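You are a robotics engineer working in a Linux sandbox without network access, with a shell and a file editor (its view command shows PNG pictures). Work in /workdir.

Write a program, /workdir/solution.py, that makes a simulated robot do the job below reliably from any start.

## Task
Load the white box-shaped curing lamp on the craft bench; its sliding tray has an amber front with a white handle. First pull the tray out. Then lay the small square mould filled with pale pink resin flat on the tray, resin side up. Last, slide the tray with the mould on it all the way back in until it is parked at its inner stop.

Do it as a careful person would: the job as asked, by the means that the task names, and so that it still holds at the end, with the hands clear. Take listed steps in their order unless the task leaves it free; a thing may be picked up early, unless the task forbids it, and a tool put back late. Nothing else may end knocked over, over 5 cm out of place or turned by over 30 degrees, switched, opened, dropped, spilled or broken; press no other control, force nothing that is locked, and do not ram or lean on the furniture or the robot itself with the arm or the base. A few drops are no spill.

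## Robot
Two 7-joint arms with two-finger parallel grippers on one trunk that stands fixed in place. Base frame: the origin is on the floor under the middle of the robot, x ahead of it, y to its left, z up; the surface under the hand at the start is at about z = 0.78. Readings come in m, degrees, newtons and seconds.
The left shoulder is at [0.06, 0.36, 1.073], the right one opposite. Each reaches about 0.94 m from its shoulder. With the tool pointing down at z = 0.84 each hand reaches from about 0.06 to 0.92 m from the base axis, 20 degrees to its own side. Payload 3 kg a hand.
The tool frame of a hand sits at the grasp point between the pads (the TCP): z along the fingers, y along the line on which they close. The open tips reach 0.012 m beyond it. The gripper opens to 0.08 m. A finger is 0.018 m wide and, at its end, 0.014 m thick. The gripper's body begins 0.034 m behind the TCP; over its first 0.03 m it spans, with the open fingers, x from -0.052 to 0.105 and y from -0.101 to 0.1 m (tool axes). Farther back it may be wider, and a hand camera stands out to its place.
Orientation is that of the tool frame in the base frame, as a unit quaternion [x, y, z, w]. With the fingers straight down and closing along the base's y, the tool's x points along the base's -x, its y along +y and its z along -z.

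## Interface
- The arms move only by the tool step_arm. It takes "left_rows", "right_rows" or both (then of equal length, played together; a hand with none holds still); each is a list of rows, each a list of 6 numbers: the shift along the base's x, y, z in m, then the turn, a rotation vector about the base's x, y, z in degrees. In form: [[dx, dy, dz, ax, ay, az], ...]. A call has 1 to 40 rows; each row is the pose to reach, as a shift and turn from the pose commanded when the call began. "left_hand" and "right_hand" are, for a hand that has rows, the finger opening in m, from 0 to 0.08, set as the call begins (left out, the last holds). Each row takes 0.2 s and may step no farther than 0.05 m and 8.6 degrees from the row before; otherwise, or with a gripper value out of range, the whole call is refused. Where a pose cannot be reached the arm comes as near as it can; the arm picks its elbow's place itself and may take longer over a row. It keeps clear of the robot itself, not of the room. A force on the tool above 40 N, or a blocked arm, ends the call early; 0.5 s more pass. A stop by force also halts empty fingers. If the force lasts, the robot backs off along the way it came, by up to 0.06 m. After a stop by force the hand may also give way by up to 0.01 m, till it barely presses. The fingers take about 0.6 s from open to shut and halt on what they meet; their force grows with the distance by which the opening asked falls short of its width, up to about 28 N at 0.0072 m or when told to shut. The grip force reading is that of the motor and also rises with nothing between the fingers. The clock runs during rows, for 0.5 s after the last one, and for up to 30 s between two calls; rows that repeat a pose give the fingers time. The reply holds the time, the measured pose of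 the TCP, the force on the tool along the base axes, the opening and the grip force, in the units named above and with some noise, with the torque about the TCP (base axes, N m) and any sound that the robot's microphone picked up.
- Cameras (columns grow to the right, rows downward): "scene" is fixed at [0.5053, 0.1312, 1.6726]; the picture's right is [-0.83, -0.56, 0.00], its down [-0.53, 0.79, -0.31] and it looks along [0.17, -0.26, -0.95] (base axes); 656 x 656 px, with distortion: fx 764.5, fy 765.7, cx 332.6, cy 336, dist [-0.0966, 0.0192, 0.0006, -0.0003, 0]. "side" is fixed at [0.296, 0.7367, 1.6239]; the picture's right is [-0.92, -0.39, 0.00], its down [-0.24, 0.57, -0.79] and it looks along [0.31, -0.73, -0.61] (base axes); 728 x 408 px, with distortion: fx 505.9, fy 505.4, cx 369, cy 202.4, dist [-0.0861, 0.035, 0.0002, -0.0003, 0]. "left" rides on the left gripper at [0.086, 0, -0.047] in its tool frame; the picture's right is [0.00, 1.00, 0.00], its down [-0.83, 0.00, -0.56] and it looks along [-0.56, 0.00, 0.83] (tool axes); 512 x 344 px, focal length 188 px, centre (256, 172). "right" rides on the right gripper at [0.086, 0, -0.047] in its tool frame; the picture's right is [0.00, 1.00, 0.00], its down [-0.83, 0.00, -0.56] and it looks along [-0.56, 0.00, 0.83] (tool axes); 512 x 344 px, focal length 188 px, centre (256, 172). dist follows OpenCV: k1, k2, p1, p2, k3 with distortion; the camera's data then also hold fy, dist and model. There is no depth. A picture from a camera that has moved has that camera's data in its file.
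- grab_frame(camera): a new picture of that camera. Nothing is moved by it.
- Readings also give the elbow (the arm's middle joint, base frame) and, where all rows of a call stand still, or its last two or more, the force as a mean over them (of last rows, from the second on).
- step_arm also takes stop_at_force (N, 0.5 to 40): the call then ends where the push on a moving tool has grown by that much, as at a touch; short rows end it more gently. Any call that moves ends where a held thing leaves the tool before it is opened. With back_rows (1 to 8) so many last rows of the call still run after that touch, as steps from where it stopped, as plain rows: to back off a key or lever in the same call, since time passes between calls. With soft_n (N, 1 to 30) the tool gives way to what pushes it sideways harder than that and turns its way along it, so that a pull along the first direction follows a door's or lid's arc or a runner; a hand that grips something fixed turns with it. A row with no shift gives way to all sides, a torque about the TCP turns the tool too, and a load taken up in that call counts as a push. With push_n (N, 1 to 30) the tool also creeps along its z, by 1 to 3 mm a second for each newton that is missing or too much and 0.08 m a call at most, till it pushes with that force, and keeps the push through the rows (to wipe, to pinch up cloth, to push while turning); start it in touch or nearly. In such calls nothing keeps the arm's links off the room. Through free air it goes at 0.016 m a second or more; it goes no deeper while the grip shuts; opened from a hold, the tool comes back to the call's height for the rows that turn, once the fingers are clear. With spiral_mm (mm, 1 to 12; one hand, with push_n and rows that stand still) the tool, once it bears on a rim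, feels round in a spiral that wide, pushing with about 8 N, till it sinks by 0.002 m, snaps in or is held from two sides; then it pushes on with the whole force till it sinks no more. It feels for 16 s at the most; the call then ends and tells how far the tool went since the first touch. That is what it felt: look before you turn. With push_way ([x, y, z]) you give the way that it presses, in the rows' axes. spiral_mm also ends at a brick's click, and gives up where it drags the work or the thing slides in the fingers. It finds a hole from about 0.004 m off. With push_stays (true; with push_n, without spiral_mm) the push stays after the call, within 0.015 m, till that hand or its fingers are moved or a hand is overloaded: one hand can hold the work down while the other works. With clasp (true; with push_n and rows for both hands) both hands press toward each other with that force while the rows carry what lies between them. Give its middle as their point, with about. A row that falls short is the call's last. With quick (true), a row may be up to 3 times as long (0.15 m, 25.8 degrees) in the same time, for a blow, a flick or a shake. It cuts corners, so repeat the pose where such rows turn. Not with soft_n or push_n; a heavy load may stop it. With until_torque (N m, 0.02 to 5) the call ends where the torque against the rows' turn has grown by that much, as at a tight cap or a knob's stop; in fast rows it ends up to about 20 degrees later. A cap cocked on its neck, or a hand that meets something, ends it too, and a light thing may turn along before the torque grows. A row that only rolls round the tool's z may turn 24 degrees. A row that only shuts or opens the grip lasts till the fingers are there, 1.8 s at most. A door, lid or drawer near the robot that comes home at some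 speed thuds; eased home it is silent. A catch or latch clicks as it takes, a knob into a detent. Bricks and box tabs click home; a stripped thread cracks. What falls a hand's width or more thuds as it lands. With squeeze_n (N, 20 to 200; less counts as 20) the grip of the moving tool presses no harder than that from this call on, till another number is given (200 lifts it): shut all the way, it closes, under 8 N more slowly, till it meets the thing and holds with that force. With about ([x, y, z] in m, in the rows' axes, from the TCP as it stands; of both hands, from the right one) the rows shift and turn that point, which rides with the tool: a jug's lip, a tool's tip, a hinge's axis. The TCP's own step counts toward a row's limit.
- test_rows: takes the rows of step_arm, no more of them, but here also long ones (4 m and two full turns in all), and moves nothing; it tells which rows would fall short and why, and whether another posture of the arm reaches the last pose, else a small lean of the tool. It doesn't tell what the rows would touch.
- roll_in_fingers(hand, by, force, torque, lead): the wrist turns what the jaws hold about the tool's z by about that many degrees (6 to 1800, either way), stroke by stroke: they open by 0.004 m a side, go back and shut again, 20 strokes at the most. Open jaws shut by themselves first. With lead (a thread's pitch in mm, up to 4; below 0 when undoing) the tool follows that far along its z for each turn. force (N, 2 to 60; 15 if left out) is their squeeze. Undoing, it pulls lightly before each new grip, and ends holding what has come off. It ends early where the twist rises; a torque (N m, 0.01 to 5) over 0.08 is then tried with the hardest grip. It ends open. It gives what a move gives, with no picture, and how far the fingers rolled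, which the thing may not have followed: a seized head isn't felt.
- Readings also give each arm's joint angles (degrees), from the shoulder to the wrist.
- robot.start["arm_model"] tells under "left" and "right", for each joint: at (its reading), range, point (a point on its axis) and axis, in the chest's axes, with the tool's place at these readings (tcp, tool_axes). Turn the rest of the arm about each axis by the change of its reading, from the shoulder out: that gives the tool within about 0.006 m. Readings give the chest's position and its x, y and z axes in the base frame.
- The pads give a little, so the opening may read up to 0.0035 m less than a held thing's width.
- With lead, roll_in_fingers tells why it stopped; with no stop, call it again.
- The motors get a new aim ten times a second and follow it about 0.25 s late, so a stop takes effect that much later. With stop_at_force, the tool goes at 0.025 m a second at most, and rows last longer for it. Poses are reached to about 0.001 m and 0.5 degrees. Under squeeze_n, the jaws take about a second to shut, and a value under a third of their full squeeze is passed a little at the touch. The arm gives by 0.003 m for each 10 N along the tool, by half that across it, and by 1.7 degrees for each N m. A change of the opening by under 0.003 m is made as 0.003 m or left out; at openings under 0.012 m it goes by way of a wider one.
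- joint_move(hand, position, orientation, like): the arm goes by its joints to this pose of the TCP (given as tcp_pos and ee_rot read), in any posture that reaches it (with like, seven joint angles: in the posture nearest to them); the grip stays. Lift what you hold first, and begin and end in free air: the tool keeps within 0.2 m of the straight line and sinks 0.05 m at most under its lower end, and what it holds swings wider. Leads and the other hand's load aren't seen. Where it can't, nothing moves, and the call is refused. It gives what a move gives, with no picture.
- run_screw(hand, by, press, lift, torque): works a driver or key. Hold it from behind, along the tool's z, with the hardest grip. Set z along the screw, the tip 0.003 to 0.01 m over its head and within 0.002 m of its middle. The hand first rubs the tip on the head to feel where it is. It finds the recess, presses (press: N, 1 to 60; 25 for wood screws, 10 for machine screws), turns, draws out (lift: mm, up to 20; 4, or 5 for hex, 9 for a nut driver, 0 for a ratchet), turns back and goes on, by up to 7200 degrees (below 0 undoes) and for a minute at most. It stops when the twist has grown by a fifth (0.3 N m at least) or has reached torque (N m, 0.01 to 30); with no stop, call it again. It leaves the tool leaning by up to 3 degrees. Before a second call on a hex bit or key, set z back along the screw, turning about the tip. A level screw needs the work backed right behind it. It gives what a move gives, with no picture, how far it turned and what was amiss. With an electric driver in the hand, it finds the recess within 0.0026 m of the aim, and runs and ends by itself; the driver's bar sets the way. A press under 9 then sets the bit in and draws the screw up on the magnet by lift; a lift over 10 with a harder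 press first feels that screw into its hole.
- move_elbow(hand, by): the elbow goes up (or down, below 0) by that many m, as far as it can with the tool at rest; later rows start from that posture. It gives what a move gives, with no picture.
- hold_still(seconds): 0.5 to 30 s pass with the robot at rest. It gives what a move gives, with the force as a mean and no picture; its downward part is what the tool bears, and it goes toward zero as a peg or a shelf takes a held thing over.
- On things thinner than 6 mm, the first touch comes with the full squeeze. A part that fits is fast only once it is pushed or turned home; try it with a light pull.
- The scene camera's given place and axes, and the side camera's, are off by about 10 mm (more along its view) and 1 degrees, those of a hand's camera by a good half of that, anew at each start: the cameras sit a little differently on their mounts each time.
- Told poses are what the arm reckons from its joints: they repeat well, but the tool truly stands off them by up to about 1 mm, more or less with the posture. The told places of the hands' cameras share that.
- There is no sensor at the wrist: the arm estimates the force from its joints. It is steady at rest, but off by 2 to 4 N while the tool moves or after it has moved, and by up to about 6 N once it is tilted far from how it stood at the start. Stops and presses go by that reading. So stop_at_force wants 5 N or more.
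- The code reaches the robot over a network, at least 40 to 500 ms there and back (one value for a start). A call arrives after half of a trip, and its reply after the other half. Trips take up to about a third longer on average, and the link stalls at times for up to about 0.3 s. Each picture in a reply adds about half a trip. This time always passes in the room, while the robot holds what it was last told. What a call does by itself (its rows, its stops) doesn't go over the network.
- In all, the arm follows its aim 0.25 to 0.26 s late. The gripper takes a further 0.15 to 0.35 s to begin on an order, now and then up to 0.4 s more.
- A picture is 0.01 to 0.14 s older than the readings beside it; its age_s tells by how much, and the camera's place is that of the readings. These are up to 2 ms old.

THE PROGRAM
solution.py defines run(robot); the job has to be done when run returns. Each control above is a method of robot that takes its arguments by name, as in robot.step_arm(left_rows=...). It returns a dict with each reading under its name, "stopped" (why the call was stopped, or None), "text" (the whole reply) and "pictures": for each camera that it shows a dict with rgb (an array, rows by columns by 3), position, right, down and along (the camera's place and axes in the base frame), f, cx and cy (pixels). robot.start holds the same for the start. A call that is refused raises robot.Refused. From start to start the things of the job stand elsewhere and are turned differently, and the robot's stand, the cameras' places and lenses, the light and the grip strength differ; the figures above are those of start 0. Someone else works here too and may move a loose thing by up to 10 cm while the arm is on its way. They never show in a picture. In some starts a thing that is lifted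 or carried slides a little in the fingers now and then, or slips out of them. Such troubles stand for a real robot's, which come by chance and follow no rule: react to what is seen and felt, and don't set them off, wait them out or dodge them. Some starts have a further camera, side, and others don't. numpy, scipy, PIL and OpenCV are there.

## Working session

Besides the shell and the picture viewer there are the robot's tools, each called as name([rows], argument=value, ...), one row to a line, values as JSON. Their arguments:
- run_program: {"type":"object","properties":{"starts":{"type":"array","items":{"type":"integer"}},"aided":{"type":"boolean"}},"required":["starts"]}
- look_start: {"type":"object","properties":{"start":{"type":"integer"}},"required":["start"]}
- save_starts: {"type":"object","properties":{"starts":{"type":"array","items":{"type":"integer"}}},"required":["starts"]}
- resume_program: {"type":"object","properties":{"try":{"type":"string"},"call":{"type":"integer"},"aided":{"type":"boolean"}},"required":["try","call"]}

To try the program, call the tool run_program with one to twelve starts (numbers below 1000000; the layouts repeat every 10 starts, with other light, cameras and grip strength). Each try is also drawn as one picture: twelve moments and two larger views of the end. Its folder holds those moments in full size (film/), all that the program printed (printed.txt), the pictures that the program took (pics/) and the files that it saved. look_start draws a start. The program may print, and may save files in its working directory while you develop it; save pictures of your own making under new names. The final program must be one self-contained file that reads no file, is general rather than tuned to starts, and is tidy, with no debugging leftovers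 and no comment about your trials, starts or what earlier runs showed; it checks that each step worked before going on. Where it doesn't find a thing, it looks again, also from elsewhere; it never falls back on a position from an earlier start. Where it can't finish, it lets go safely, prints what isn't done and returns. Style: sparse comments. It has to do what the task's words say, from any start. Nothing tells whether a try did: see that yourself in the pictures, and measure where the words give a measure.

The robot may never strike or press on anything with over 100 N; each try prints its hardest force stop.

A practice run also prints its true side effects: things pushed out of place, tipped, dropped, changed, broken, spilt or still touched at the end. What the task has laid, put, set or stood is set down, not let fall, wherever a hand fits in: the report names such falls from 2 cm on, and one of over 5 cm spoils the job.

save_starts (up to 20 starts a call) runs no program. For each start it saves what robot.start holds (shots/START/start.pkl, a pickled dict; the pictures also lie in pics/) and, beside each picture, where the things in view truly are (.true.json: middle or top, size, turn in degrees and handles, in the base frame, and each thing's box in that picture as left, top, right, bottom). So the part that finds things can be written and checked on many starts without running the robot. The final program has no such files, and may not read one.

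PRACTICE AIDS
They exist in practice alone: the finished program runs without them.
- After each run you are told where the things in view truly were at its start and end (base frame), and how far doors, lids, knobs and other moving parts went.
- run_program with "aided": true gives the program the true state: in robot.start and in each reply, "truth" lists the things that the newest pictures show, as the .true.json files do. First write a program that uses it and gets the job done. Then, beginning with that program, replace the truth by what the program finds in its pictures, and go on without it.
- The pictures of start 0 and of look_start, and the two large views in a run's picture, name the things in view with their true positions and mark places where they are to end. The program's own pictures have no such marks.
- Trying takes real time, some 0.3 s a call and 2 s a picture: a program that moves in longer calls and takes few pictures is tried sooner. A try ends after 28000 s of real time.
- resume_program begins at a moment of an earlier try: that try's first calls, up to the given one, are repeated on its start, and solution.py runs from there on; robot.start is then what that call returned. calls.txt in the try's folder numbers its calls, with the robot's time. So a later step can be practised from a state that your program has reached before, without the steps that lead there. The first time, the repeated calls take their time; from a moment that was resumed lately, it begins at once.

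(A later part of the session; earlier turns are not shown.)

run_program(starts=[3,5,9,12], aided=true)

```text
start 3: the program ran to its end; ended at 77 s after 51 calls; force stops 0; side effects: none; picture: runs/006_start3/film.png
truly, at the start (base frame, m): curing tray middle [0.894, -0.05, 0.797], slid to 0.0 (shut 0.0, open 0.115); filled resin mould middle [0.46, -0.019, 0.785], turned 148.0 degrees; curing tray bed top [0.915, -0.05, 0.789], turned -90.0 degrees; heart bead board middle [0.652, 0.175, 0.783], turned -76.0 degrees; label roll middle [0.688, 0.268, 0.805], turned -90.0 degrees; fish bead board middle [0.672, 0.075, 0.783], turned -109.0 degrees; label roll middle [0.638, 0.32, 0.805], turned -90.0 degrees; heat press heat dial middle [0.782, 0.176, 0.838], turned to 0.0 degrees (shut 0.0, open 180.0); rubber stamp middle [0.645, -0.36, 0.812], turned -112.0 degrees; brooch middle [0.642, -0.27, 0.785], turned -90.0 degrees; heat press switch middle [0.774, 0.315, 0.83], turned to -0.0 degrees (shut 0.0, open 20.0); spent label roll middle [0.648, 0.388, 0.805], turned -90.0 degrees; ink pad middle [0.73, -0.38, 0.787], turned -81.0 degrees; bangle middle [0.69, -0.2, 0.786], turned -90.0 degrees; order card middle [0.69, -0.5, 0.78], turned -90.0 degrees; ultrasonic cleaner start button middle [0.814, -0.328, 0.828], slid to -0.0 (shut 0.0, open 0.002)
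truly, at the end (base frame, m): curing tray middle [0.892, -0.049, 0.797], slid to -0.0 (shut 0.0, open 0.115); filled resin mould middle [0.46, -0.019, 0.785], turned 148.0 degrees; curing tray bed top [0.913, -0.049, 0.789], turned -91.0 degrees; uv lamp start button middle [0.893, -0.094, 0.865], slid to -0.0 (shut 0.0, open 0.002); uv lamp middle [0.933, -0.049, 0.822], turned -91.0 degrees; fish bead board middle [0.672, 0.075, 0.783], turned -109.0 degrees; bangle middle [0.69, -0.2, 0.786], turned -90.0 degrees; heat press heat dial middle [0.782, 0.176, 0.838], turned to 0.0 degrees (shut 0.0, open 180.0); ultrasonic cleaner middle [0.89, -0.3, 0.823], turned -90.0 degrees; uv lamp cord middle [1.076, -0.09, 0.807]; ultrasonic cleaner lid middle [0.894, -0.3, 0.869], turned to -0.0 degrees (shut 0.0, open 100.0); ultrasonic cleaner start button middle [0.814, -0.328, 0.828], slid to -0.0 (shut 0.0, open 0.002); heart bead board middle [0.652, 0.175, 0.783], turned -76.0 degrees; brooch middle [0.642, -0.27, 0.785], turned -90.0 degrees; heat press middle [0.883, 0.24, 0.821], turned -90.0 degrees; uv lamp plug middle [1.118, -0.11, 0.91], turned -90.0 degrees
truly, parts that move: curing tray slides from 0 (shut) to 115 (open) mm: 0 at the start, 0 to 109.2 on the way, -0 at the end; heat press heat dial turns from 0 (shut) to 180 (open) degrees: 0 at the start, 0 to 0 on the way, 0 at the end; heat press switch turns from 0 (shut) to 20 (open) degrees: -0 at the start, -0 to -0 on the way, -0 at the end; ultrasonic cleaner start button slides from 0 (shut) to 2 (open) mm: -0 at the start, -0 to -0 on the way, -0 at the end; press lever turns from 0 (shut) to 32 (open) degrees: -0 at the start, -0 to -0 on the way, -0 at the end; calculator clear key slides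 from 0 (shut) to 2 (open) mm: -0 at the start, -0 to -0 on the way, -0 at the end; ultrasonic cleaner lid turns from 0 (shut) to 100 (open) degrees: -0 at the start, -0 to -0 on the way, -0 at the end; uv lamp start button slides from 0 (shut) to 2 (open) mm: -0 at the start, -0 to -0 on the way, -0 at the end
press 0.0015 0 grip 22.7 dF [0.2 0.  2.4] dT [-0.04  0.01 -0.01] dz 0.0
 tray 26.6 hz 0.81 lamp [0.935, -0.05, 0.822] -90.0 0 dF [ 3.4 -0.7  1.7] dz -0.2
 tray 54.3 hz 0.81 lamp [0.934, -0.05, 0.822] -90.0 0 dF [3.3 0.  2.3] dz -0.1
 tray 82.7 hz 0.81 lamp [0.934, -0.05, 0.822] -90.0 0 dF [ 3.2 -0.9  1.4] dz -0.2
 tray 109.2 hz 0.81 lamp [0.932, -0.05, 0.822] -90.0 0 dF [ 3.2 -0.3  1.5] dz -0.2
 tray 84.0 hz 0.81 lamp [0.932, -0.05, 0.822] -90.0 0 dF [-5.4 -0.2  3.8] dz -0.6
 tray 55.7 hz 0.81 lamp [0.933, -0.05, 0.822] -90.0 0 dF [-5.  -1.   3.2] dz -0.5
 tray 27.6 hz 0.81 lamp [0.933, -0.05, 0.822] -90.0 0 dF [-5.6 -0.5  3.5] dz -0.8
 tray -0.0 hz 0.81 lamp [0.934, -0.05, 0.822] -91.0 0 dF [-6.2 -0.9  2.4] dz -0.6
press 0.002 3 grip 23.3 dF [-1.4 -0.8  2.9] dT [ 0.06 -0.07  0.12] dz 0.5
 tray 26.1 hz 0.81 lamp [0.934, -0.049, 0.822] -91.0 0 dF [5.4 0.6 3.5] dz 0.4
 tray 54.7 hz 0.81 lamp [0.934, -0.049, 0.822] -91.0 0 dF [5.  1.  4.1] dz 0.3
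 tray 82.4 hz 0.81 lamp [0.933, -0.049, 0.822] -90.0 0 dF [3.8 0.9 2.3] dz 0.4
 tray 108.9 hz 0.81 lamp [0.931, -0.049, 0.822] -90.0 0 dF [4.3 1.1 3.4] dz 0.4
 tray 84.2 hz 0.81 lamp [0.932, -0.05, 0.822] -91.0 0 dF [-2.7 -0.7  4.3] dz 0.0
 tray 55.9 hz 0.81 lamp [0.932, -0.05, 0.822] -91.0 0 dF [-4.4 -0.3  5.1] dz 0.0
 tray 26.7 hz 0.81 lamp [0.932, -0.05, 0.822] -91.0 0 dF [-4.  -2.   2.9] dz 0.0
 tray -0.0 hz 0.81 lamp [0.933, -0.049, 0.822] -91.0 0 dF [-5.5 -2.1  5. ] dz -0.1

start 5: the program ran to its end; ended at 73 s after 51 calls; force stops 0; side effects: none; picture: runs/006_start5/film.png
truly, at the start (base frame, m): curing tray middle [0.894, -0.05, 0.797], slid to 0.0 (shut 0.0, open 0.115); filled resin mould middle [0.605, -0.101, 0.785], turned 58.0 degrees; curing tray bed top [0.915, -0.05, 0.789], turned -90.0 degrees; brooch middle [0.642, -0.27, 0.785], turned -90.0 degrees; rubber stamp middle [0.645, -0.36, 0.812], turned -112.0 degrees; bangle middle [0.69, -0.2, 0.786], turned -90.0 degrees; label roll middle [0.638, 0.32, 0.805], turned -90.0 degrees; label roll middle [0.688, 0.268, 0.805], turned -90.0 degrees; ink pad middle [0.73, -0.38, 0.787], turned -81.0 degrees; heat press switch middle [0.774, 0.315, 0.83], turned to -0.0 degrees (shut 0.0, open 20.0); spent label roll middle [0.648, 0.388, 0.805], turned -90.0 degrees; heat press heat dial middle [0.782, 0.176, 0.838], turned to 0.0 degrees (shut 0.0, open 180.0); heart bead board middle [0.652, 0.175, 0.783], turned -76.0 degrees; ultrasonic cleaner start button middle [0.814, -0.328, 0.828], slid to -0.0 (shut 0.0, open 0.002); order card middle [0.69, -0.5, 0.78], turned -90.0 degrees; fish bead board middle [0.672, 0.075, 0.783], turned -109.0 degrees
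truly, at the end (base frame, m): curing tray middle [0.892, -0.051, 0.797], slid to 0.0005 (shut 0.0, open 0.115); filled resin mould middle [0.605, -0.101, 0.785], turned 58.0 degrees; curing tray bed top [0.913, -0.051, 0.789], turned -90.0 degrees; uv lamp start button middle [0.894, -0.096, 0.865], slid to -0.0 (shut 0.0, open 0.002); uv lamp middle [0.934, -0.051, 0.822], turned -90.0 degrees; fish bead board middle [0.672, 0.075, 0.783], turned -109.0 degrees; bangle middle [0.69, -0.2, 0.786], turned -90.0 degrees; heat press heat dial middle [0.782, 0.176, 0.838], turned to 0.0 degrees (shut 0.0, open 180.0); ultrasonic cleaner middle [0.89, -0.3, 0.823], turned -90.0 degrees; ultrasonic cleaner lid middle [0.894, -0.3, 0.869], turned to -0.0 degrees (shut 0.0, open 100.0); uv lamp cord middle [1.077, -0.09, 0.807]; ultrasonic cleaner start button middle [0.814, -0.328, 0.828], slid to -0.0 (shut 0.0, open 0.002); brooch middle [0.642, -0.27, 0.785], turned -90.0 degrees; heart bead board middle [0.652, 0.175, 0.783], turned -76.0 degrees; heat press middle [0.883, 0.24, 0.821], turned -90.0 degrees; uv lamp plug middle [1.118, -0.11, 0.91], turned -90.0 degrees
truly, parts that move: curing tray slides from 0 (shut) to 115 (open) mm: 0 at the start, 0 to 112.1 on the way, 0.5 at the end; heat press switch turns from 0 (shut) to 20 (open) degrees: -0 at the start, -0 to -0 on the way, -0 at the end; heat press heat dial turns from 0 (shut) to 180 (open) degrees: 0 at the start, 0 to 0 on the way, 0 at the end; ultrasonic cleaner start button slides from 0 (shut) to 2 (open) mm: -0 at the start, -0 to -0 on the way, -0 at the end; ultrasonic cleaner lid turns from 0 (shut) to 100 (open) degrees: -0 at the start, -0 to -0 on the way, -0 at the end; press lever turns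 from 0 (shut) to 32 (open) degrees: -0 at the start, -0 to -0 on the way, -0 at the end; uv lamp start button slides from 0 (shut) to 2 (open) mm: -0 at the start, -0 to -0 on the way, -0 at the end
press 0.0015 0 grip 24.1 dF [0.4 0.  2.6] dT [-0.02  0.02 -0.02] dz 0.0
 tray 26.3 hz 0.81 lamp [0.934, -0.051, 0.822] -90.0 0 dF [4.6 1.4 2. ] dz -0.2
 tray 54.9 hz 0.81 lamp [0.934, -0.051, 0.822] -90.0 0 dF [5.3 1.  2.1] dz 0.0
 tray 83.1 hz 0.81 lamp [0.934, -0.051, 0.822] -90.0 0 dF [5.6 0.7 1.5] dz -0.3
 tray 111.0 hz 0.81 lamp [0.934, -0.051, 0.822] -90.0 0 dF [4.9 1.  3.6] dz -0.3
 tray 85.0 hz 0.81 lamp [0.934, -0.051, 0.822] -90.0 0 dF [-3.  -1.7  2.8] dz -0.4
 tray 57.0 hz 0.81 lamp [0.934, -0.051, 0.822] -90.0 0 dF [-3.2 -1.2  4.1] dz -0.3
 tray 28.8 hz 0.81 lamp [0.934, -0.051, 0.822] -90.0 0 dF [-3.1 -0.7  4.3] dz -0.2
 tray 0.1 hz 0.81 lamp [0.934, -0.051, 0.822] -90.0 0 dF [-2.1 -1.6  2. ] dz -0.2
press 0.002 3 grip 24.3 dF [-2.9 -2.8  3.8] dT [ 0.02 -0.12  0.02] dz 0.4
 tray 26.5 hz 0.81 lamp [0.934, -0.051, 0.822] -90.0 0 dF [ 2.4 -0.9  3.8] dz 0.4
 tray 55.3 hz 0.81 lamp [0.934, -0.051, 0.822] -90.0 0 dF [2.7 0.  4.9] dz 0.3
 tray 83.7 hz 0.81 lamp [0.934, -0.051, 0.822] -90.0 0 dF [ 3.7 -1.4  3.2] dz 0.2
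 tray 112.1 hz 0.81 lamp [0.934, -0.051, 0.822] -90.0 0 dF [ 2.2 -1.9  5.5] dz 0.1
 tray 86.1 hz 0.81 lamp [0.934, -0.051, 0.822] -90.0 0 dF [-6.5 -1.6  2.9] dz 0.0
 tray 57.9 hz 0.81 lamp [0.934, -0.051, 0.822] -90.0 0 dF [-5.7 -1.3  4.6] dz 0.0
 tray 29.6 hz 0.81 lamp [0.934, -0.051, 0.822] -90.0 0 dF [-5.2 -1.8  3.4] dz 0.1
 tray 0.5 hz 0.81 lamp [0.934, -0.051, 0.822] -90.0 0 dF [-5.  -0.8  4.9] dz 0.0

start 9: the program ran to its end; ended at 70 s after 51 calls; force stops 0; side effects: none; picture: runs/006_start9/film.png
truly, at the start (base frame, m): curing tray middle [0.894, 0.0, 0.797], slid to 0.0 (shut 0.0, open 0.115); filled resin mould middle [0.545, -0.102, 0.785], turned 113.0 degrees; curing tray bed top [0.915, 0.0, 0.789], turned -90.0 degrees; rubber stamp middle [0.645, -0.31, 0.812], turned -112.0 degrees; heart bead board middle [0.652, 0.225, 0.783], turned -76.0 degrees; brooch middle [0.642, -0.22, 0.785], turned -90.0 degrees; label roll middle [0.638, 0.37, 0.805], turned -90.0 degrees; label roll middle [0.688, 0.318, 0.805], turned -90.0 degrees; fish bead board middle [0.672, 0.125, 0.783], turned -109.0 degrees; bangle middle [0.69, -0.15, 0.786], turned -90.0 degrees; spent label roll middle [0.648, 0.438, 0.805], turned -90.0 degrees; heat press heat dial middle [0.782, 0.226, 0.838], turned to 0.0 degrees (shut 0.0, open 180.0); ink pad middle [0.73, -0.33, 0.787], turned -81.0 degrees; heat press switch middle [0.774, 0.365, 0.83], turned to -0.0 degrees (shut 0.0, open 20.0); ultrasonic cleaner start button middle [0.814, -0.278, 0.828], slid to -0.0 (shut 0.0, open 0.002); order card middle [0.69, -0.45, 0.78], turned -90.0 degrees
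truly, at the end (base frame, m): curing tray middle [0.891, 0.0, 0.797], slid to 0.0021 (shut 0.0, open 0.115); filled resin mould middle [0.545, -0.102, 0.785], turned 113.0 degrees; curing tray bed top [0.913, 0.0, 0.789], turned -90.0 degrees; uv lamp start button middle [0.894, -0.045, 0.865], slid to -0.0 (shut 0.0, open 0.002); uv lamp middle [0.935, 0.0, 0.822], turned -90.0 degrees; fish bead board middle [0.672, 0.125, 0.783], turned -109.0 degrees; bangle middle [0.69, -0.15, 0.786], turned -90.0 degrees; heat press heat dial middle [0.782, 0.226, 0.838], turned to 0.0 degrees (shut 0.0, open 180.0); ultrasonic cleaner middle [0.89, -0.25, 0.823], turned -90.0 degrees; ultrasonic cleaner lid middle [0.894, -0.25, 0.869], turned to -0.0 degrees (shut 0.0, open 100.0); uv lamp cord middle [1.077, -0.04, 0.807]; ultrasonic cleaner start button middle [0.814, -0.278, 0.828], slid to -0.0 (shut 0.0, open 0.002); heart bead board middle [0.652, 0.225, 0.783], turned -76.0 degrees; brooch middle [0.642, -0.22, 0.785], turned -90.0 degrees; heat press middle [0.883, 0.29, 0.821], turned -90.0 degrees; uv lamp plug middle [1.118, -0.06, 0.91], turned -90.0 degrees
truly, parts that move: curing tray slides from 0 (shut) to 115 (open) mm: 0 at the start, 0 to 113.1 on the way, 2.1 at the end; heat press heat dial turns from 0 (shut) to 180 (open) degrees: 0 at the start, 0 to 0 on the way, 0 at the end; heat press switch turns from 0 (shut) to 20 (open) degrees: -0 at the start, -0 to -0 on the way, -0 at the end; ultrasonic cleaner start button slides from 0 (shut) to 2 (open) mm: -0 at the start, -0 to -0 on the way, -0 at the end; press lever turns from 0 (shut) to 32 (open) degrees: -0 at the start, -0 to -0 on the way, -0 at the end; ultrasonic cleaner lid turns from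 0 (shut) to 100 (open) degrees: -0 at the start, -0 to -0 on the way, -0 at the end; calculator clear key slides from 0 (shut) to 2 (open) mm: -0 at the start, -0 to -0 on the way, -0 at the end; uv lamp start button slides from 0 (shut) to 2 (open) mm: -0 at the start, -0 to -0 on the way, -0 at the end
press 0.0015 0 grip 25.4 dF [ 0.1 -0.3  2.6] dT [0.03 0.   0.04] dz 0.0
 tray 27.6 hz 0.81 lamp [0.935, 0.0, 0.822] -90.0 0 dF [3.3 0.6 0.5] dz -0.1
 tray 55.1 hz 0.81 lamp [0.935, 0.0, 0.822] -90.0 0 dF [5.3 0.2 1.3] dz 0.0
 tray 84.0 hz 0.81 lamp [0.935, 0.0, 0.822] -90.0 0 dF [2.8 0.  1.1] dz 0.0
 tray 112.7 hz 0.81 lamp [0.934, 0.0, 0.822] -90.0 0 dF [ 4.6 -0.1  1.3] dz 0.0
 tray 86.8 hz 0.81 lamp [0.935, 0.0, 0.822] -90.0 0 dF [-3.4 -1.4  1.1] dz -0.2
 tray 58.6 hz 0.81 lamp [0.935, 0.0, 0.822] -90.0 0 dF [-4.2 -2.   1.9] dz -0.4
 tray 29.8 hz 0.81 lamp [0.935, 0.0, 0.822] -90.0 0 dF [-5.7 -2.7  3. ] dz -0.3
 tray 1.0 hz 0.81 lamp [0.935, 0.0, 0.822] -90.0 0 dF [-3.9 -2.7  2.8] dz -0.2
press 0.002 3 grip 25.0 dF [-1.7 -2.9  5.7] dT [0.07 0.07 0.41] dz 0.6
 tray 28.1 hz 0.81 lamp [0.935, 0.0, 0.822] -90.0 0 dF [2.2 0.1 5. ] dz 0.6
 tray 56.3 hz 0.81 lamp [0.935, 0.0, 0.822] -90.0 0 dF [ 2.6 -0.3  4.7] dz 0.2
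 tray 85.3 hz 0.81 lamp [0.935, 0.0, 0.822] -90.0 0 dF [3.1 1.4 2.4] dz 0.3
 tray 113.1 hz 0.81 lamp [0.934, 0.0, 0.822] -90.0 0 dF [3.6 1.7 2.7] dz 0.4
 tray 87.8 hz 0.81 lamp [0.935, 0.0, 0.822] -90.0 0 dF [-4.9  0.8  4.7] dz 0.3
 tray 59.0 hz 0.81 lamp [0.935, 0.0, 0.822] -90.0 0 dF [-5.3 -0.2  3.5] dz 0.1
 tray 29.8 hz 0.81 lamp [0.935, 0.0, 0.822] -90.0 0 dF [-3.1  0.3  2.8] dz 0.3
 tray 2.1 hz 0.81 lamp [0.935, 0.0, 0.822] -90.0 0 dF [-4.2  0.3  3.8] dz 0.3

start 12: the program ran to its end; ended at 72 s after 51 calls; force stops 0; side effects: none; picture: runs/006_start12/film.png
truly, at the start (base frame, m): curing tray middle [0.894, 0.0, 0.797], slid to 0.0 (shut 0.0, open 0.115); filled resin mould middle [0.58, -0.082, 0.785], turned -47.0 degrees; rubber stamp middle [0.645, -0.31, 0.812], turned -112.0 degrees; brooch middle [0.642, -0.22, 0.785], turned -90.0 degrees; ink pad middle [0.73, -0.33, 0.787], turned -81.0 degrees; heart bead board middle [0.652, 0.225, 0.783], turned -76.0 degrees; order card middle [0.69, -0.45, 0.78], turned -90.0 degrees; fish bead board middle [0.672, 0.125, 0.783], turned -109.0 degrees; ultrasonic cleaner start button middle [0.814, -0.278, 0.828], slid to -0.0 (shut 0.0, open 0.002); label roll middle [0.688, 0.318, 0.805], turned -90.0 degrees; label roll middle [0.638, 0.37, 0.805], turned -90.0 degrees; bangle middle [0.69, -0.15, 0.786], turned -90.0 degrees; heat press heat dial middle [0.782, 0.226, 0.838], turned to 0.0 degrees (shut 0.0, open 180.0); calculator clear key middle [0.639, -0.567, 0.798], slid to -0.0 (shut 0.0, open 0.002); calculator one key middle [0.666, -0.567, 0.798], slid to -0.0 (shut 0.0, open 0.002); calculator four key middle [0.693, -0.567, 0.798], slid to -0.0 (shut 0.0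, open 0.002)
truly, at the end (base frame, m): curing tray middle [0.894, 0.001, 0.797], slid to 0.0 (shut 0.0, open 0.115); filled resin mould middle [0.58, -0.082, 0.785], turned -47.0 degrees; uv lamp start button middle [0.894, -0.044, 0.865], slid to -0.0 (shut 0.0, open 0.002); uv lamp middle [0.935, 0.0, 0.822], turned -90.0 degrees; fish bead board middle [0.672, 0.125, 0.783], turned -109.0 degrees; bangle middle [0.69, -0.15, 0.786], turned -90.0 degrees; heat press heat dial middle [0.782, 0.226, 0.838], turned to 0.0 degrees (shut 0.0, open 180.0); ultrasonic cleaner middle [0.89, -0.25, 0.823], turned -90.0 degrees; uv lamp cord middle [1.077, -0.039, 0.807]; ultrasonic cleaner lid middle [0.894, -0.25, 0.869], turned to -0.0 degrees (shut 0.0, open 100.0); ultrasonic cleaner start button middle [0.814, -0.278, 0.828], slid to -0.0 (shut 0.0, open 0.002); heart bead board middle [0.652, 0.225, 0.783], turned -76.0 degrees; brooch middle [0.642, -0.22, 0.785], turned -90.0 degrees; heat press middle [0.883, 0.29, 0.821], turned -90.0 degrees; uv lamp plug middle [1.118, -0.06, 0.91], turned -90.0 degrees; heat press cord middle [1.074, 0.188, 0.807]
truly, parts that move: curing tray slides from 0 (shut) to 115 (open) mm: 0 at the start, 0 to 111.5 on the way, 0 at the end; ultrasonic cleaner start button slides from 0 (shut) to 2 (open) mm: -0 at the start, -0 to -0 on the way, -0 at the end; heat press heat dial turns from 0 (shut) to 180 (open) degrees: 0 at the start, 0 to 0 on the way, 0 at the end; calculator clear key slides from 0 (shut) to 2 (open) mm: -0 at the start, -0 to -0 on the way, -0 at the end; calculator one key slides from 0 (shut) to 2 (open) mm: -0 at the start, -0 to -0 on the way, -0 at the end; calculator four key slides from 0 (shut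) to 2 (open) mm: -0 at the start, -0 to -0 on the way, -0 at the end; ultrasonic cleaner lid turns from 0 (shut) to 100 (open) degrees: -0 at the start, -0 to -0 on the way, -0 at the end; calculator seven key slides from 0 (shut) to 2 (open) mm: -0 at the start, -0 to -0 on the way, -0 at the end
press 0.0015 0 grip 24.1 dF [-1.  -0.8  3. ] dT [0.03 0.01 0.12] dz 0.0
 tray 27.2 hz 0.81 lamp [0.935, 0.0, 0.822] -90.0 0 dF [5.9 1.4 1.9] dz -0.1
 tray 55.4 hz 0.81 lamp [0.935, 0.0, 0.822] -90.0 0 dF [ 4.5 -0.3  4.5] dz -0.1
 tray 83.0 hz 0.81 lamp [0.935, 0.0, 0.822] -90.0 0 dF [4.7 2.7 3.4] dz 0.0
 tray 111.3 hz 0.81 lamp [0.934, 0.0, 0.822] -90.0 0 dF [4.5 0.7 2. ] dz -0.3
 tray 85.6 hz 0.81 lamp [0.935, 0.0, 0.822] -90.0 0 dF [-5.8  0.5  4.1] dz -0.3
 tray 57.3 hz 0.81 lamp [0.935, 0.0, 0.822] -90.0 0 dF [-3.7 -1.4  5.4] dz -0.4
 tray 28.6 hz 0.81 lamp [0.935, 0.0, 0.822] -90.0 0 dF [-4.  -0.5  6.4] dz -0.3
 tray -0.0 hz 0.81 lamp [0.935, 0.0, 0.822] -90.0 0 dF [-3.5 -1.6  5.1] dz -0.3
press 0.002 3 grip 24.4 dF [-2.8 -2.2  2.3] dT [ 0.13 -0.13  0.14] dz 0.4
 tray 26.8 hz 0.81 lamp [0.935, 0.0, 0.822] -90.0 0 dF [ 5.2 -0.9  2.3] dz 0.4
 tray 55.4 hz 0.81 lamp [0.935, 0.0, 0.822] -90.0 0 dF [ 5.1 -0.3  1. ] dz 0.4
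 tray 83.5 hz 0.81 lamp [0.935, 0.0, 0.822] -90.0 0 dF [4.3 0.4 1.9] dz 0.2
 tray 111.5 hz 0.81 lamp [0.934, 0.0, 0.822] -90.0 0 dF [3.3 0.7 0.9] dz 0.2
 tray 85.8 hz 0.81 lamp [0.934, 0.0, 0.822] -90.0 0 dF [-4.5 -0.7  1.7] dz 0.2
 tray 57.0 hz 0.81 lamp [0.934, 0.0, 0.822] -90.0 0 dF [-4.1 -4.   4.1] dz 0.1
 tray 28.9 hz 0.81 lamp [0.935, 0.0, 0.822] -90.0 0 dF [-5.1 -4.1  3.7] dz 0.1
 tray -0.0 hz 0.81 lamp [0.935, 0.0, 0.822] -90.0 0 dF [-5.7 -3.   2.9] dz 0.1
```

```bash
cd /workdir; ls; ls dev runs; cat dev/util.py; cat dev/head.py; cat dev/aided.py
```

```text
dev
pics
runs
shots
solution.py
start0
dev:
aided.py
head.py
mk.py
util.py

runs:
002_start0
003_start0
004_start0
004_start1
005_start1
005_start10
005_start11
005_start12
005_start2
005_start3
005_start4
005_start5
005_start6
005_start7
005_start8
005_start9
006_start12
006_start3
006_start5
006_start9
import pickle, json, numpy as np, cv2
from PIL import Image
np.set_printoptions(precision=4,suppress=True,linewidth=160)
def load(i):
    s=pickle.load(open(f'/workdir/shots/{i}/start.pkl','rb'))
    T={}
    for c in s['pictures']:
        for t in json.load(open(f'/workdir/shots/{i}/pics/000_{c}.true.json'))['things']:
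            T.setdefault(t['name'],t)
    return s,T
def proj(c,P):
    P=np.asarray(P,float); d=P-np.asarray(c['position'])
    x=d@np.asarray(c['right']);y=d@np.asarray(c['down']);z=d@np.asarray(c['along'])
    x=x/z;y=y/z
    if c.get('dist') is not None:
        k1,k2,p1,p2,k3=c['dist'];r=x*x+y*y;g=1+k1*r+k2*r*r+k3*r**3
        x,y=x*g+2*p1*x*y+p2*(r+2*x*x),y*g+p1*(r+2*y*y)+2*p2*x*y
    return np.stack([c['f']*x+c['cx'],c.get('fy',c['f'])*y+c['cy']],-1)
def sheet(ims,n,name,w=500):
    ims=[cv2.resize(i,(w,int(w*i.shape[0]/i.shape[1])),interpolation=cv2.INTER_AREA if w<i.shape[1] else cv2.INTER_CUBIC) for i in ims]
    h=max(i.shape[0] for i in ims)
    S=np.zeros((h*((len(ims)+n-1)//n),w*n,3),np.uint8)
    for k,i in enumerate(ims): S[(k//n)*h:(k//n)*h+i.shape[0],(k%n)*w:(k%n+1)*w]=i
    Image.fromarray(S).save(name)
def crop(im,uv,r):
    return cv2.getRectSubPix(im,(2*r,2*r),(float(uv[0]),float(uv[1])))
def ray(c,uv):
    uv=np.asarray(uv,float)
    x=(uv[...,0]-c['cx'])/c['f'];y=(uv[...,1]-c['cy'])/c['f']
    return x[...,None]*c['right']+y[...,None]*c['down']+c['along']
def ortho(c,origin,ax,ay,w,h,res):
    u,v=np.meshgrid(np.arange(w)*res,np.arange(h)*res)
    P=np.asarray(origin)+u[...,None]*np.asarray(ax)+v[...,None]*np.asarray(ay)
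    m=proj(c,P).astype(np.float32)
    return cv2.remap(c['rgb'],m[...,0],m[...,1],cv2.INTER_CUBIC)
def grid(im,step):
    im=im.copy()
    for k in range(0,im.shape[1],step): im[:,k]=im[:,k]//2+np.array([0,127,0],np.uint8)
    for k in range(0,im.shape[0],step): im[k]=im[k]//2+np.array([0,127,0],np.uint8)
    return im
import numpy as np, cv2, pickle
from scipy.spatial.transform import Rotation as Rot
np.set_printoptions(precision=4,suppress=True,linewidth=160)
def frame(tilt,yaw=0.0):
    a=np.radians(tilt)
    z=np.array([np.sin(a),0,-np.cos(a)]); x=np.array([np.cos(a),0,np.sin(a)])
    return Rot.from_euler('z',yaw,degrees=True)*Rot.from_matrix(np.c_[x,np.cross(z,x),z])
class A:
    def __init__(s,robot,hand):
        s.r=robot;s.h=hand;s.last=robot.start;s.shots=[];s.truth={}
        s.note(robot.start)
    def note(s,r):
        for t in r.get('truth') or []: s.truth[t['name']]=t
    @property
    def p(s): return np.array(s.last[s.h+'_tcp_pos'])
    @property
    def R(s): return Rot.from_quat(s.last[s.h+'_ee_rot'])
    def rows(s,p,R=None,step=0.04):
        d=np.array(p)-s.p; w=np.zeros(3) if R is None else (R*s.R.inv()).as_rotvec(degrees=True)
        n=int(max(1,np.ceil(np.linalg.norm(d)/step),np.ceil(np.linalg.norm(w)/8)))
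        return [list(map(float,np.r_[d,w]*k/n)) for k in range(1,n+1)]
    def go(s,p,R=None,step=0.04,grip=None,**k):
        k[s.h+'_rows']=s.rows(p,R,step)
        if grip is not None: k[s.h+'_hand']=grip
        s.last=s.r.step_arm(**k); s.show(); return s.last
    def grip(s,g,**k):
        k[s.h+'_rows']=[[0]*6]*5; k[s.h+'_hand']=g
        s.last=s.r.step_arm(**k); s.show()
    def show(s):
        l=s.last; s.note(l); m=s.truth['filled resin mould']
        print(l['clock'],s.p,'F',l[s.h+'_force'],'gap',l[s.h+'_finger_gap'],l[s.h+'_finger_force'],'q',np.round(l[s.h+'_joint angles']).astype(int),'M',m['centre'],m['yaw'],m['tilt'],l['stopped'] or '', [x for x in l['text'].split('\n') if 'sound' in x or 'heard' in x] or '')
    def shot(s,tag,cam=None):
        c=cam or s.h
        g=s.r.grab_frame(camera=c); s.note(g)
        s.shots.append(dict(cam=c,tag=tag,pic=g['pictures'][c],state={k:v for k,v in s.last.items() if k not in('pictures','truth')},truth=dict(s.truth)))
        pickle.dump(s.shots,open('shots.pkl','wb'))
        print('  shot',tag)
import numpy as np, cv2, pickle
from scipy.spatial.transform import Rotation as Rot
np.set_printoptions(precision=4,suppress=True,linewidth=160)
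def frame(tilt,yaw=0.0):
    a=np.radians(tilt)
    z=np.array([np.sin(a),0,-np.cos(a)]); x=np.array([np.cos(a),0,np.sin(a)])
    return Rot.from_euler('z',yaw,degrees=True)*Rot.from_matrix(np.c_[x,np.cross(z,x),z])
class A:
    def __init__(s,robot,hand):
        s.r=robot;s.h=hand;s.last=robot.start;s.shots=[];s.truth={}
        s.note(robot.start)
    def note(s,r):
        for t in r.get('truth') or []: s.truth[t['name']]=t
    @property
    def p(s): return np.array(s.last[s.h+'_tcp_pos'])
    @property
    def R(s): return Rot.from_quat(s.last[s.h+'_ee_rot'])
    def rows(s,p,R=None,step=0.04):
        d=np.array(p)-s.p; w=np.zeros(3) if R is None else (R*s.R.inv()).as_rotvec(degrees=True)
        n=int(max(1,np.ceil(np.linalg.norm(d)/step),np.ceil(np.linalg.norm(w)/8)))
        return [list(map(float,np.r_[d,w]*k/n)) for k in range(1,n+1)]
    def go(s,p,R=None,step=0.04,grip=None,**k):
        k[s.h+'_rows']=s.rows(p,R,step)
        if grip is not None: k[s.h+'_hand']=grip
        s.last=s.r.step_arm(**k); s.show(); return s.last
    def grip(s,g,**k):
        k[s.h+'_rows']=[[0]*6]*5; k[s.h+'_hand']=g
        s.last=s.r.step_arm(**k); s.show()
    def show(s):
        l=s.last; s.note(l); m=s.truth['filled resin mould']
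        print(l['clock'],s.p,'F',l[s.h+'_force'],'gap',l[s.h+'_finger_gap'],l[s.h+'_finger_force'],'q',np.round(l[s.h+'_joint angles']).astype(int),'M',m['centre'],m['yaw'],m['tilt'],l['stopped'] or '', [x for x in l['text'].split('\n') if 'sound' in x or 'heard' in x] or '')
    def shot(s,tag,cam=None):
        c=cam or s.h
        g=s.r.grab_frame(camera=c); s.note(g)
        s.shots.append(dict(cam=c,tag=tag,pic=g['pictures'][c],state={k:v for k,v in s.last.items() if k not in('pictures','truth')},truth=dict(s.truth)))
        pickle.dump(s.shots,open('shots.pkl','wb'))
        print('  shot',tag)
def run(robot):
    a=A(robot,'right'); b=A(robot,'left')
    b.go([0.45,0.42,1.08]); a.last=b.last
    H=np.array(a.truth['curing tray']['handles'][0])
    a.go([0.55,-0.25,1.02],frame(0,-90))
    a.go(H+[-0.24,0,0.17],frame(40)); a.shot('survey')
    a.go(H+[-0.14,0.08,0.10],frame(45,-22)); a.shot('cal')
    a.go(H+[-0.14,-0.08,0.10],frame(45,30)); a.shot('cal')
    a.go(H+[-0.07,0,0.09],frame(25,0)); a.shot('cal')
    a.go(H+[-0.10,0,0.06],frame(50,0)); a.shot('cal')
    H=np.array(a.truth['curing tray']['handles'][0])
    a.go(H+[-0.03,0,0.04],frame(38)); a.shot('pre')
    a.go(H+[0.004,0,0.002],frame(38),step=0.01); a.shot('at')
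    a.grip(0.0); a.shot('grip')
    a.go(a.p+[-0.06,0,0],step=0.01); a.shot('half')
    a.go(a.p+[-0.055,0,0],step=0.01); a.shot('out')
    a.grip(0.08)
    a.go(a.p+[-0.03,0,0.04],step=0.02); a.shot('open')
    a.go(a.p+[0.02,0,0.07],frame(45)); a.shot('open')
    print(a.truth['curing tray'],a.truth.get('uv lamp'))
    Ho=np.array(a.truth['curing tray']['handles'][0])
    for tilt,tx in ((15,0.098),(20,0.100),(25,0.104),(30,0.110),(35,0.116)):
        t=robot.test_rows(right_rows=a.rows(Ho+[tx+0.004,0,-0.005],frame(tilt)))
        print(tilt,t['text'],{k:v for k,v in t.items() if k not in('text','truth')})
        if 'every row' in t['text']: break
    off=min(0.008,tx-0.096)
    a.go([0.55,-0.1,1.0],frame(30)); a.shot('msurvey'); a.shot('msurvey','scene')
    for attempt in range(4):
        for h,back in ((0.10,0.06),(0.045,0.045),(0.035,0.0)):
            m=a.truth['filled resin mould']; M=np.array(m['centre']); yaw=(m['yaw']+55)%90-55
            f=np.array([np.cos(np.radians(yaw)),np.sin(np.radians(yaw)),0])
            a.go(M+f*(off-back)+[0,0,h],frame(tilt,yaw),grip=0.08); a.shot('mould')
        if np.linalg.norm(np.array(a.truth['filled resin mould']['centre'])-M)>0.004: continue
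        t=np.radians(tilt); zg=0.78+0.012*np.cos(t)+0.009*np.sin(t)+0.002
        a.go(np.r_[(M+f*off)[:2],zg],frame(tilt,yaw),step=0.006,stop_at_force=6); a.shot('astride')
        a.grip(0.0,squeeze_n=20); a.shot('held')
        if a.last['right_finger_gap']<0.04: a.grip(0.08); a.go(a.p+[0,0,0.05]); continue
        ok=True
        for p,R,st,tag in ((a.p+[0,0,0.025],None,0.008,'lifted'),(np.r_[Ho[0]-0.07,Ho[1],zg+0.025],frame(tilt),0.02,'near'),(np.r_[Ho[0]-0.055,Ho[1],zg+0.06],frame(tilt),0.015,'high'),(np.r_[Ho[0]+tx,Ho[1],zg+0.06],frame(tilt),0.02,'over'),(np.r_[Ho[0]+tx,Ho[1],zg+0.02],frame(tilt),0.01,'low')):
            r=a.go(p,R,st); a.shot(tag)
            if r['stopped'] or r['right_finger_gap']<0.04: ok=False; print(r['text']); break
        if ok: break
        a.grip(0.08); a.go(a.p+[0,0,0.08]); a.shot('lost')
    a.go(np.r_[Ho[0]+tx,Ho[1],zg+0.0095],frame(tilt),0.002,stop_at_force=5); a.shot('down')
    a.grip(0.07); a.shot('released')
    a.go(a.p+[0,0,0.055],step=0.015); a.shot('placed')
    a.go(Ho+[0.03,0,0.07],frame(38),grip=0.08); a.shot('placed')
    a.go(Ho+[-0.03,0,0.06],frame(38)); a.shot('placed')
    Ho=np.array(a.truth['curing tray']['handles'][0]); now=a.truth['curing tray']['now']
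    a.go(Ho+[-0.02,0,0.028],frame(38))
    a.go(Ho+[0.004,0,0.002],frame(38),step=0.01); a.grip(0.0); a.shot('regrip')
    a.go(a.p+[now-0.005,0,0],step=0.008); a.shot('push')
    for k in range(4):
        a.go(a.p+[0.002,0,0]); a.shot('push'); print(a.truth['curing tray']['now'],a.truth['uv lamp']['centre'])
    a.grip(0.08)
    a.go(a.p+[-0.03,0,0.04],step=0.02); a.shot('shut')
    a.go(a.p+[-0.07,0,0.02],frame(50)); a.shot('shut')
    a.go(a.p+[-0.1,-0.05,0.1],frame(30))
```

```bash
cd /workdir; cat solution.py; ls shots/0 shots/0/pics; cat shots/0/pics/*scene.true.json | head -80; nproc; free -g; python3 -c "import cv2,scipy,numpy;print(cv2.__version__,scipy.__version__,numpy.__version__)"
```

```text
import numpy as np, cv2, pickle
from scipy.spatial.transform import Rotation as Rot
np.set_printoptions(precision=4,suppress=True,linewidth=160)
def frame(tilt,yaw=0.0):
    a=np.radians(tilt)
    z=np.array([np.sin(a),0,-np.cos(a)]); x=np.array([np.cos(a),0,np.sin(a)])
    return Rot.from_euler('z',yaw,degrees=True)*Rot.from_matrix(np.c_[x,np.cross(z,x),z])
class A:
    def __init__(s,robot,hand):
        s.r=robot;s.h=hand;s.last=robot.start;s.shots=[];s.truth={}
        s.note(robot.start)
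    def note(s,r):
        for t in r.get('truth') or []: s.truth[t['name']]=t
    @property
    def p(s): return np.array(s.last[s.h+'_tcp_pos'])
    @property
    def R(s): return Rot.from_quat(s.last[s.h+'_ee_rot'])
    def rows(s,p,R=None,step=0.04):
        d=np.array(p)-s.p; w=np.zeros(3) if R is None else (R*s.R.inv()).as_rotvec(degrees=True)
        n=int(max(1,np.ceil(np.linalg.norm(d)/step),np.ceil(np.linalg.norm(w)/8)))
        return [list(map(float,np.r_[d,w]*k/n)) for k in range(1,n+1)]
    def go(s,p,R=None,step=0.04,grip=None,**k):
        k[s.h+'_rows']=s.rows(p,R,step)
        if grip is not None: k[s.h+'_hand']=grip
        s.last=s.r.step_arm(**k); s.show(); return s.last
    def grip(s,g,**k):
        k[s.h+'_rows']=[[0]*6]*5; k[s.h+'_hand']=g
        s.last=s.r.step_arm(**k); s.show()
    def show(s):
        l=s.last; s.note(l); m=s.truth['filled resin mould']
        if 0: print(l['clock'],s.p,'F',l[s.h+'_force'],'gap',l[s.h+'_finger_gap'],l[s.h+'_finger_force'],'q',np.round(l[s.h+'_joint angles']).astype(int),'M',m['centre'],m['yaw'],m['tilt'],l['stopped'] or '', [x for x in l['text'].split('\n') if 'sound' in x or 'heard' in x] or '')
    def shot(s,tag,cam=None):
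        c=cam or s.h
        g=s.r.grab_frame(camera=c); s.note(g)
        s.shots.append(dict(cam=c,tag=tag,pic=g['pictures'][c],state={k:v for k,v in s.last.items() if k not in('pictures','truth')},truth=dict(s.truth)))
        pickle.dump(s.shots,open('shots.pkl','wb'))
def run(robot):
    a=A(robot,'right'); b=A(robot,'left')
    b.go([0.45,0.42,1.08]); a.last=b.last
    H=np.array(a.truth['curing tray']['handles'][0])
    a.go([0.55,-0.25,1.02],frame(0,-90))
    a.go(H+[-0.24,0,0.17],frame(40))
    a.go(H+[-0.03,0,0.04],frame(38)); a.shot('pre')
    for dz,pitch in ((0.0015,0),(0.002,3)):
        H=np.array(a.truth['curing tray']['handles'][0]); s=a.truth['curing tray']['now']
        if s>0.01: break
        a.go(H+[0.005,0,0.002],frame(38),step=0.01); a.go(H+[0.005,0,0.002],frame(38),step=0.01)
        a.grip(0.0); f0=np.array(a.last['right_force']); t0=np.array(a.last['right_torque']); z0=a.p[2]
        a.last=robot.step_arm(right_rows=[[0,0,-dz,0,pitch,0]]*3)
        print('press',dz,pitch,'grip',a.last['right_finger_force'],'dF',np.round(np.array(a.last['right_force'])-f0,1),'dT',np.round(np.array(a.last['right_torque'])-t0,2),'dz %.1f'%(1000*(a.p[2]-z0)))
        for v,d in [(15,-0.0285)]*4+[(15,0.0285)]*4:
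            n=int(round(abs(d)/(v*0.0002)))
            a.last=robot.step_arm(right_rows=[[d*k/n,0,0,0,0,0] for k in range(1,n+1)]); a.shot('slide')
            t=a.truth
            print(' tray %.1f'%(1000*t['curing tray']['now']),'hz',t['curing tray']['handles'][0][2],'lamp',t['uv lamp']['centre'],t['uv lamp']['yaw'],t['uv lamp']['tilt'],'dF',np.round(np.array(a.last['right_force'])-f0,1),'dz %.1f'%(1000*(a.p[2]-z0)))
        a.grip(0.08); a.go(a.p+[-0.02,0,0.02]); a.shot('x')
shots/0:
pics
start.pkl

shots/0/pics:
000_left.json
000_left.png
000_left.true.json
000_right.json
000_right.png
000_right.true.json
000_scene.json
000_scene.png
000_scene.true.json
000_side.json
000_side.png
000_side.true.json
{"time_s": 0.0, "things": [{"name": "curing tray", "centre": [0.944, -0.05, 0.797], "handles": [[0.881, -0.05, 0.81]], "moves": "slides", "axis": [-1.0, 0.0, 0.0], "now": 0.0, "shut_open": [0.0, 0.115], "box": [86, 210, 177, 317]}, {"name": "filled resin mould", "centre": [0.625, -0.04, 0.785], "size": [0.05, 0.05, 0.011], "yaw": -98.0, "tilt": 0, "foot_top_z": [0.78, 0.791], "box": [292, 371, 349, 427]}, {"name": "rubber stamp", "centre": [0.695, -0.36, 0.812], "size": [0.045, 0.025, 0.064], "yaw": -112.0, "tilt": 0, "foot_top_z": [0.78, 0.844], "box": [394, 144, 430, 190]}, {"name": "brooch", "centre": [0.692, -0.27, 0.785], "size": [0.04, 0.04, 0.01], "yaw": -90.0, "tilt": 0, "foot_top_z": [0.78, 0.79], "box": [362, 211, 392, 241]}, {"name": "bangle", "centre": [0.74, -0.2, 0.786], "size": [0.06, 0.06, 0.012], "yaw": -90.0, "tilt": 0, "foot_top_z": [0.78, 0.792], "box": [292, 223, 339, 271]}, {"name": "heart bead board", "centre": [0.702, 0.175, 0.783], "size": [0.075, 0.075, 0.005], "yaw": -76.0, "tilt": 0, "foot_top_z": [0.78, 0.785], "box": [118, 472, 203, 546]}, {"name":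 "ink pad", "centre": [0.78, -0.38, 0.787], "size": [0.085, 0.055, 0.014], "yaw": -81.0, "tilt": 0, "foot_top_z": [0.78, 0.794], "box": [335, 100, 396, 165]}, {"name": "label roll", "centre": [0.688, 0.32, 0.805], "size": [0.056, 0.056, 0.05], "yaw": -90.0, "tilt": 0, "foot_top_z": [0.78, 0.83], "box": [52, 603, 118, 662]}, {"name": "label roll", "centre": [0.738, 0.268, 0.805], "size": [0.056, 0.056, 0.05], "yaw": -90.0, "tilt": 0, "foot_top_z": [0.78, 0.83], "box": [47, 537, 111, 592]}, {"name": "fish bead board", "centre": [0.722, 0.075, 0.783], "size": [0.075, 0.075, 0.005], "yaw": -109.0, "tilt": 0, "foot_top_z": [0.78, 0.785], "box": [155, 391, 242, 478]}, {"name": "order card", "centre": [0.74, -0.5, 0.78], "size": [0.1, 0.14, 0.001], "yaw": -90.0, "tilt": 0, "foot_top_z": [0.78, 0.781], "box": [375, 40, 497, 137]}, {"name": "heat press heat dial", "centre": [0.832, 0.176, 0.838], "handles": [[0.832, 0.176, 0.842]], "moves": "turns", "axis": [0.0, 0.0, -1.0], "pivot": [0.832, 0.176, 0.825], "now": 0.0, "shut_open": [0.0, 180.0], "box": [45, 431, 68, 454]}, {"name": "ultrasonic cleaner start button", "centre": [0.864, -0.328, 0.828], "handles": [[0.864, -0.328, 0.83]], "moves": "slides", "axis": [0.0, 0.0, -1.0], "now": -0.0, "shut_open": [0.0, 0.002], "box": [285, 105, 299, 118]}, {"name": "spent label roll", "centre": [0.698, 0.388, 0.805], "size": [0.024, 0.024, 0.05], "yaw": -90.0, "tilt": 0, "foot_top_z": [0.78, 0.83], "box": [26, 666, 59, 675]}, {"name": "calculator clear key", "centre": [0.689, -0.616, 0.798], "handles": [[0.689, -0.616, 0.801]], "moves": "slides", "axis": [0.0, 0.0, -1.0], "now": -0.0, "shut_open": [0.0, 0.002], "box": [500, 32, 521, 50]}, {"name": "heat press switch", "centre": [0.824, 0.315, 0.83], "handles": [[0.832, 0.315, 0.835]], "moves":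 "turns", "axis": [0.0, 1.0, 0.0], "pivot": [0.825, 0.315, 0.825], "now": -0.0, "shut_open": [0.0, 20.0], "box": [-7, 550, 0, 565]}]}2
               total        used        free      shared  buff/cache   available
Mem:               3           0           3           0           0           3
Swap:              0           0           0
4.12.0 1.16.1 2.3.5
```

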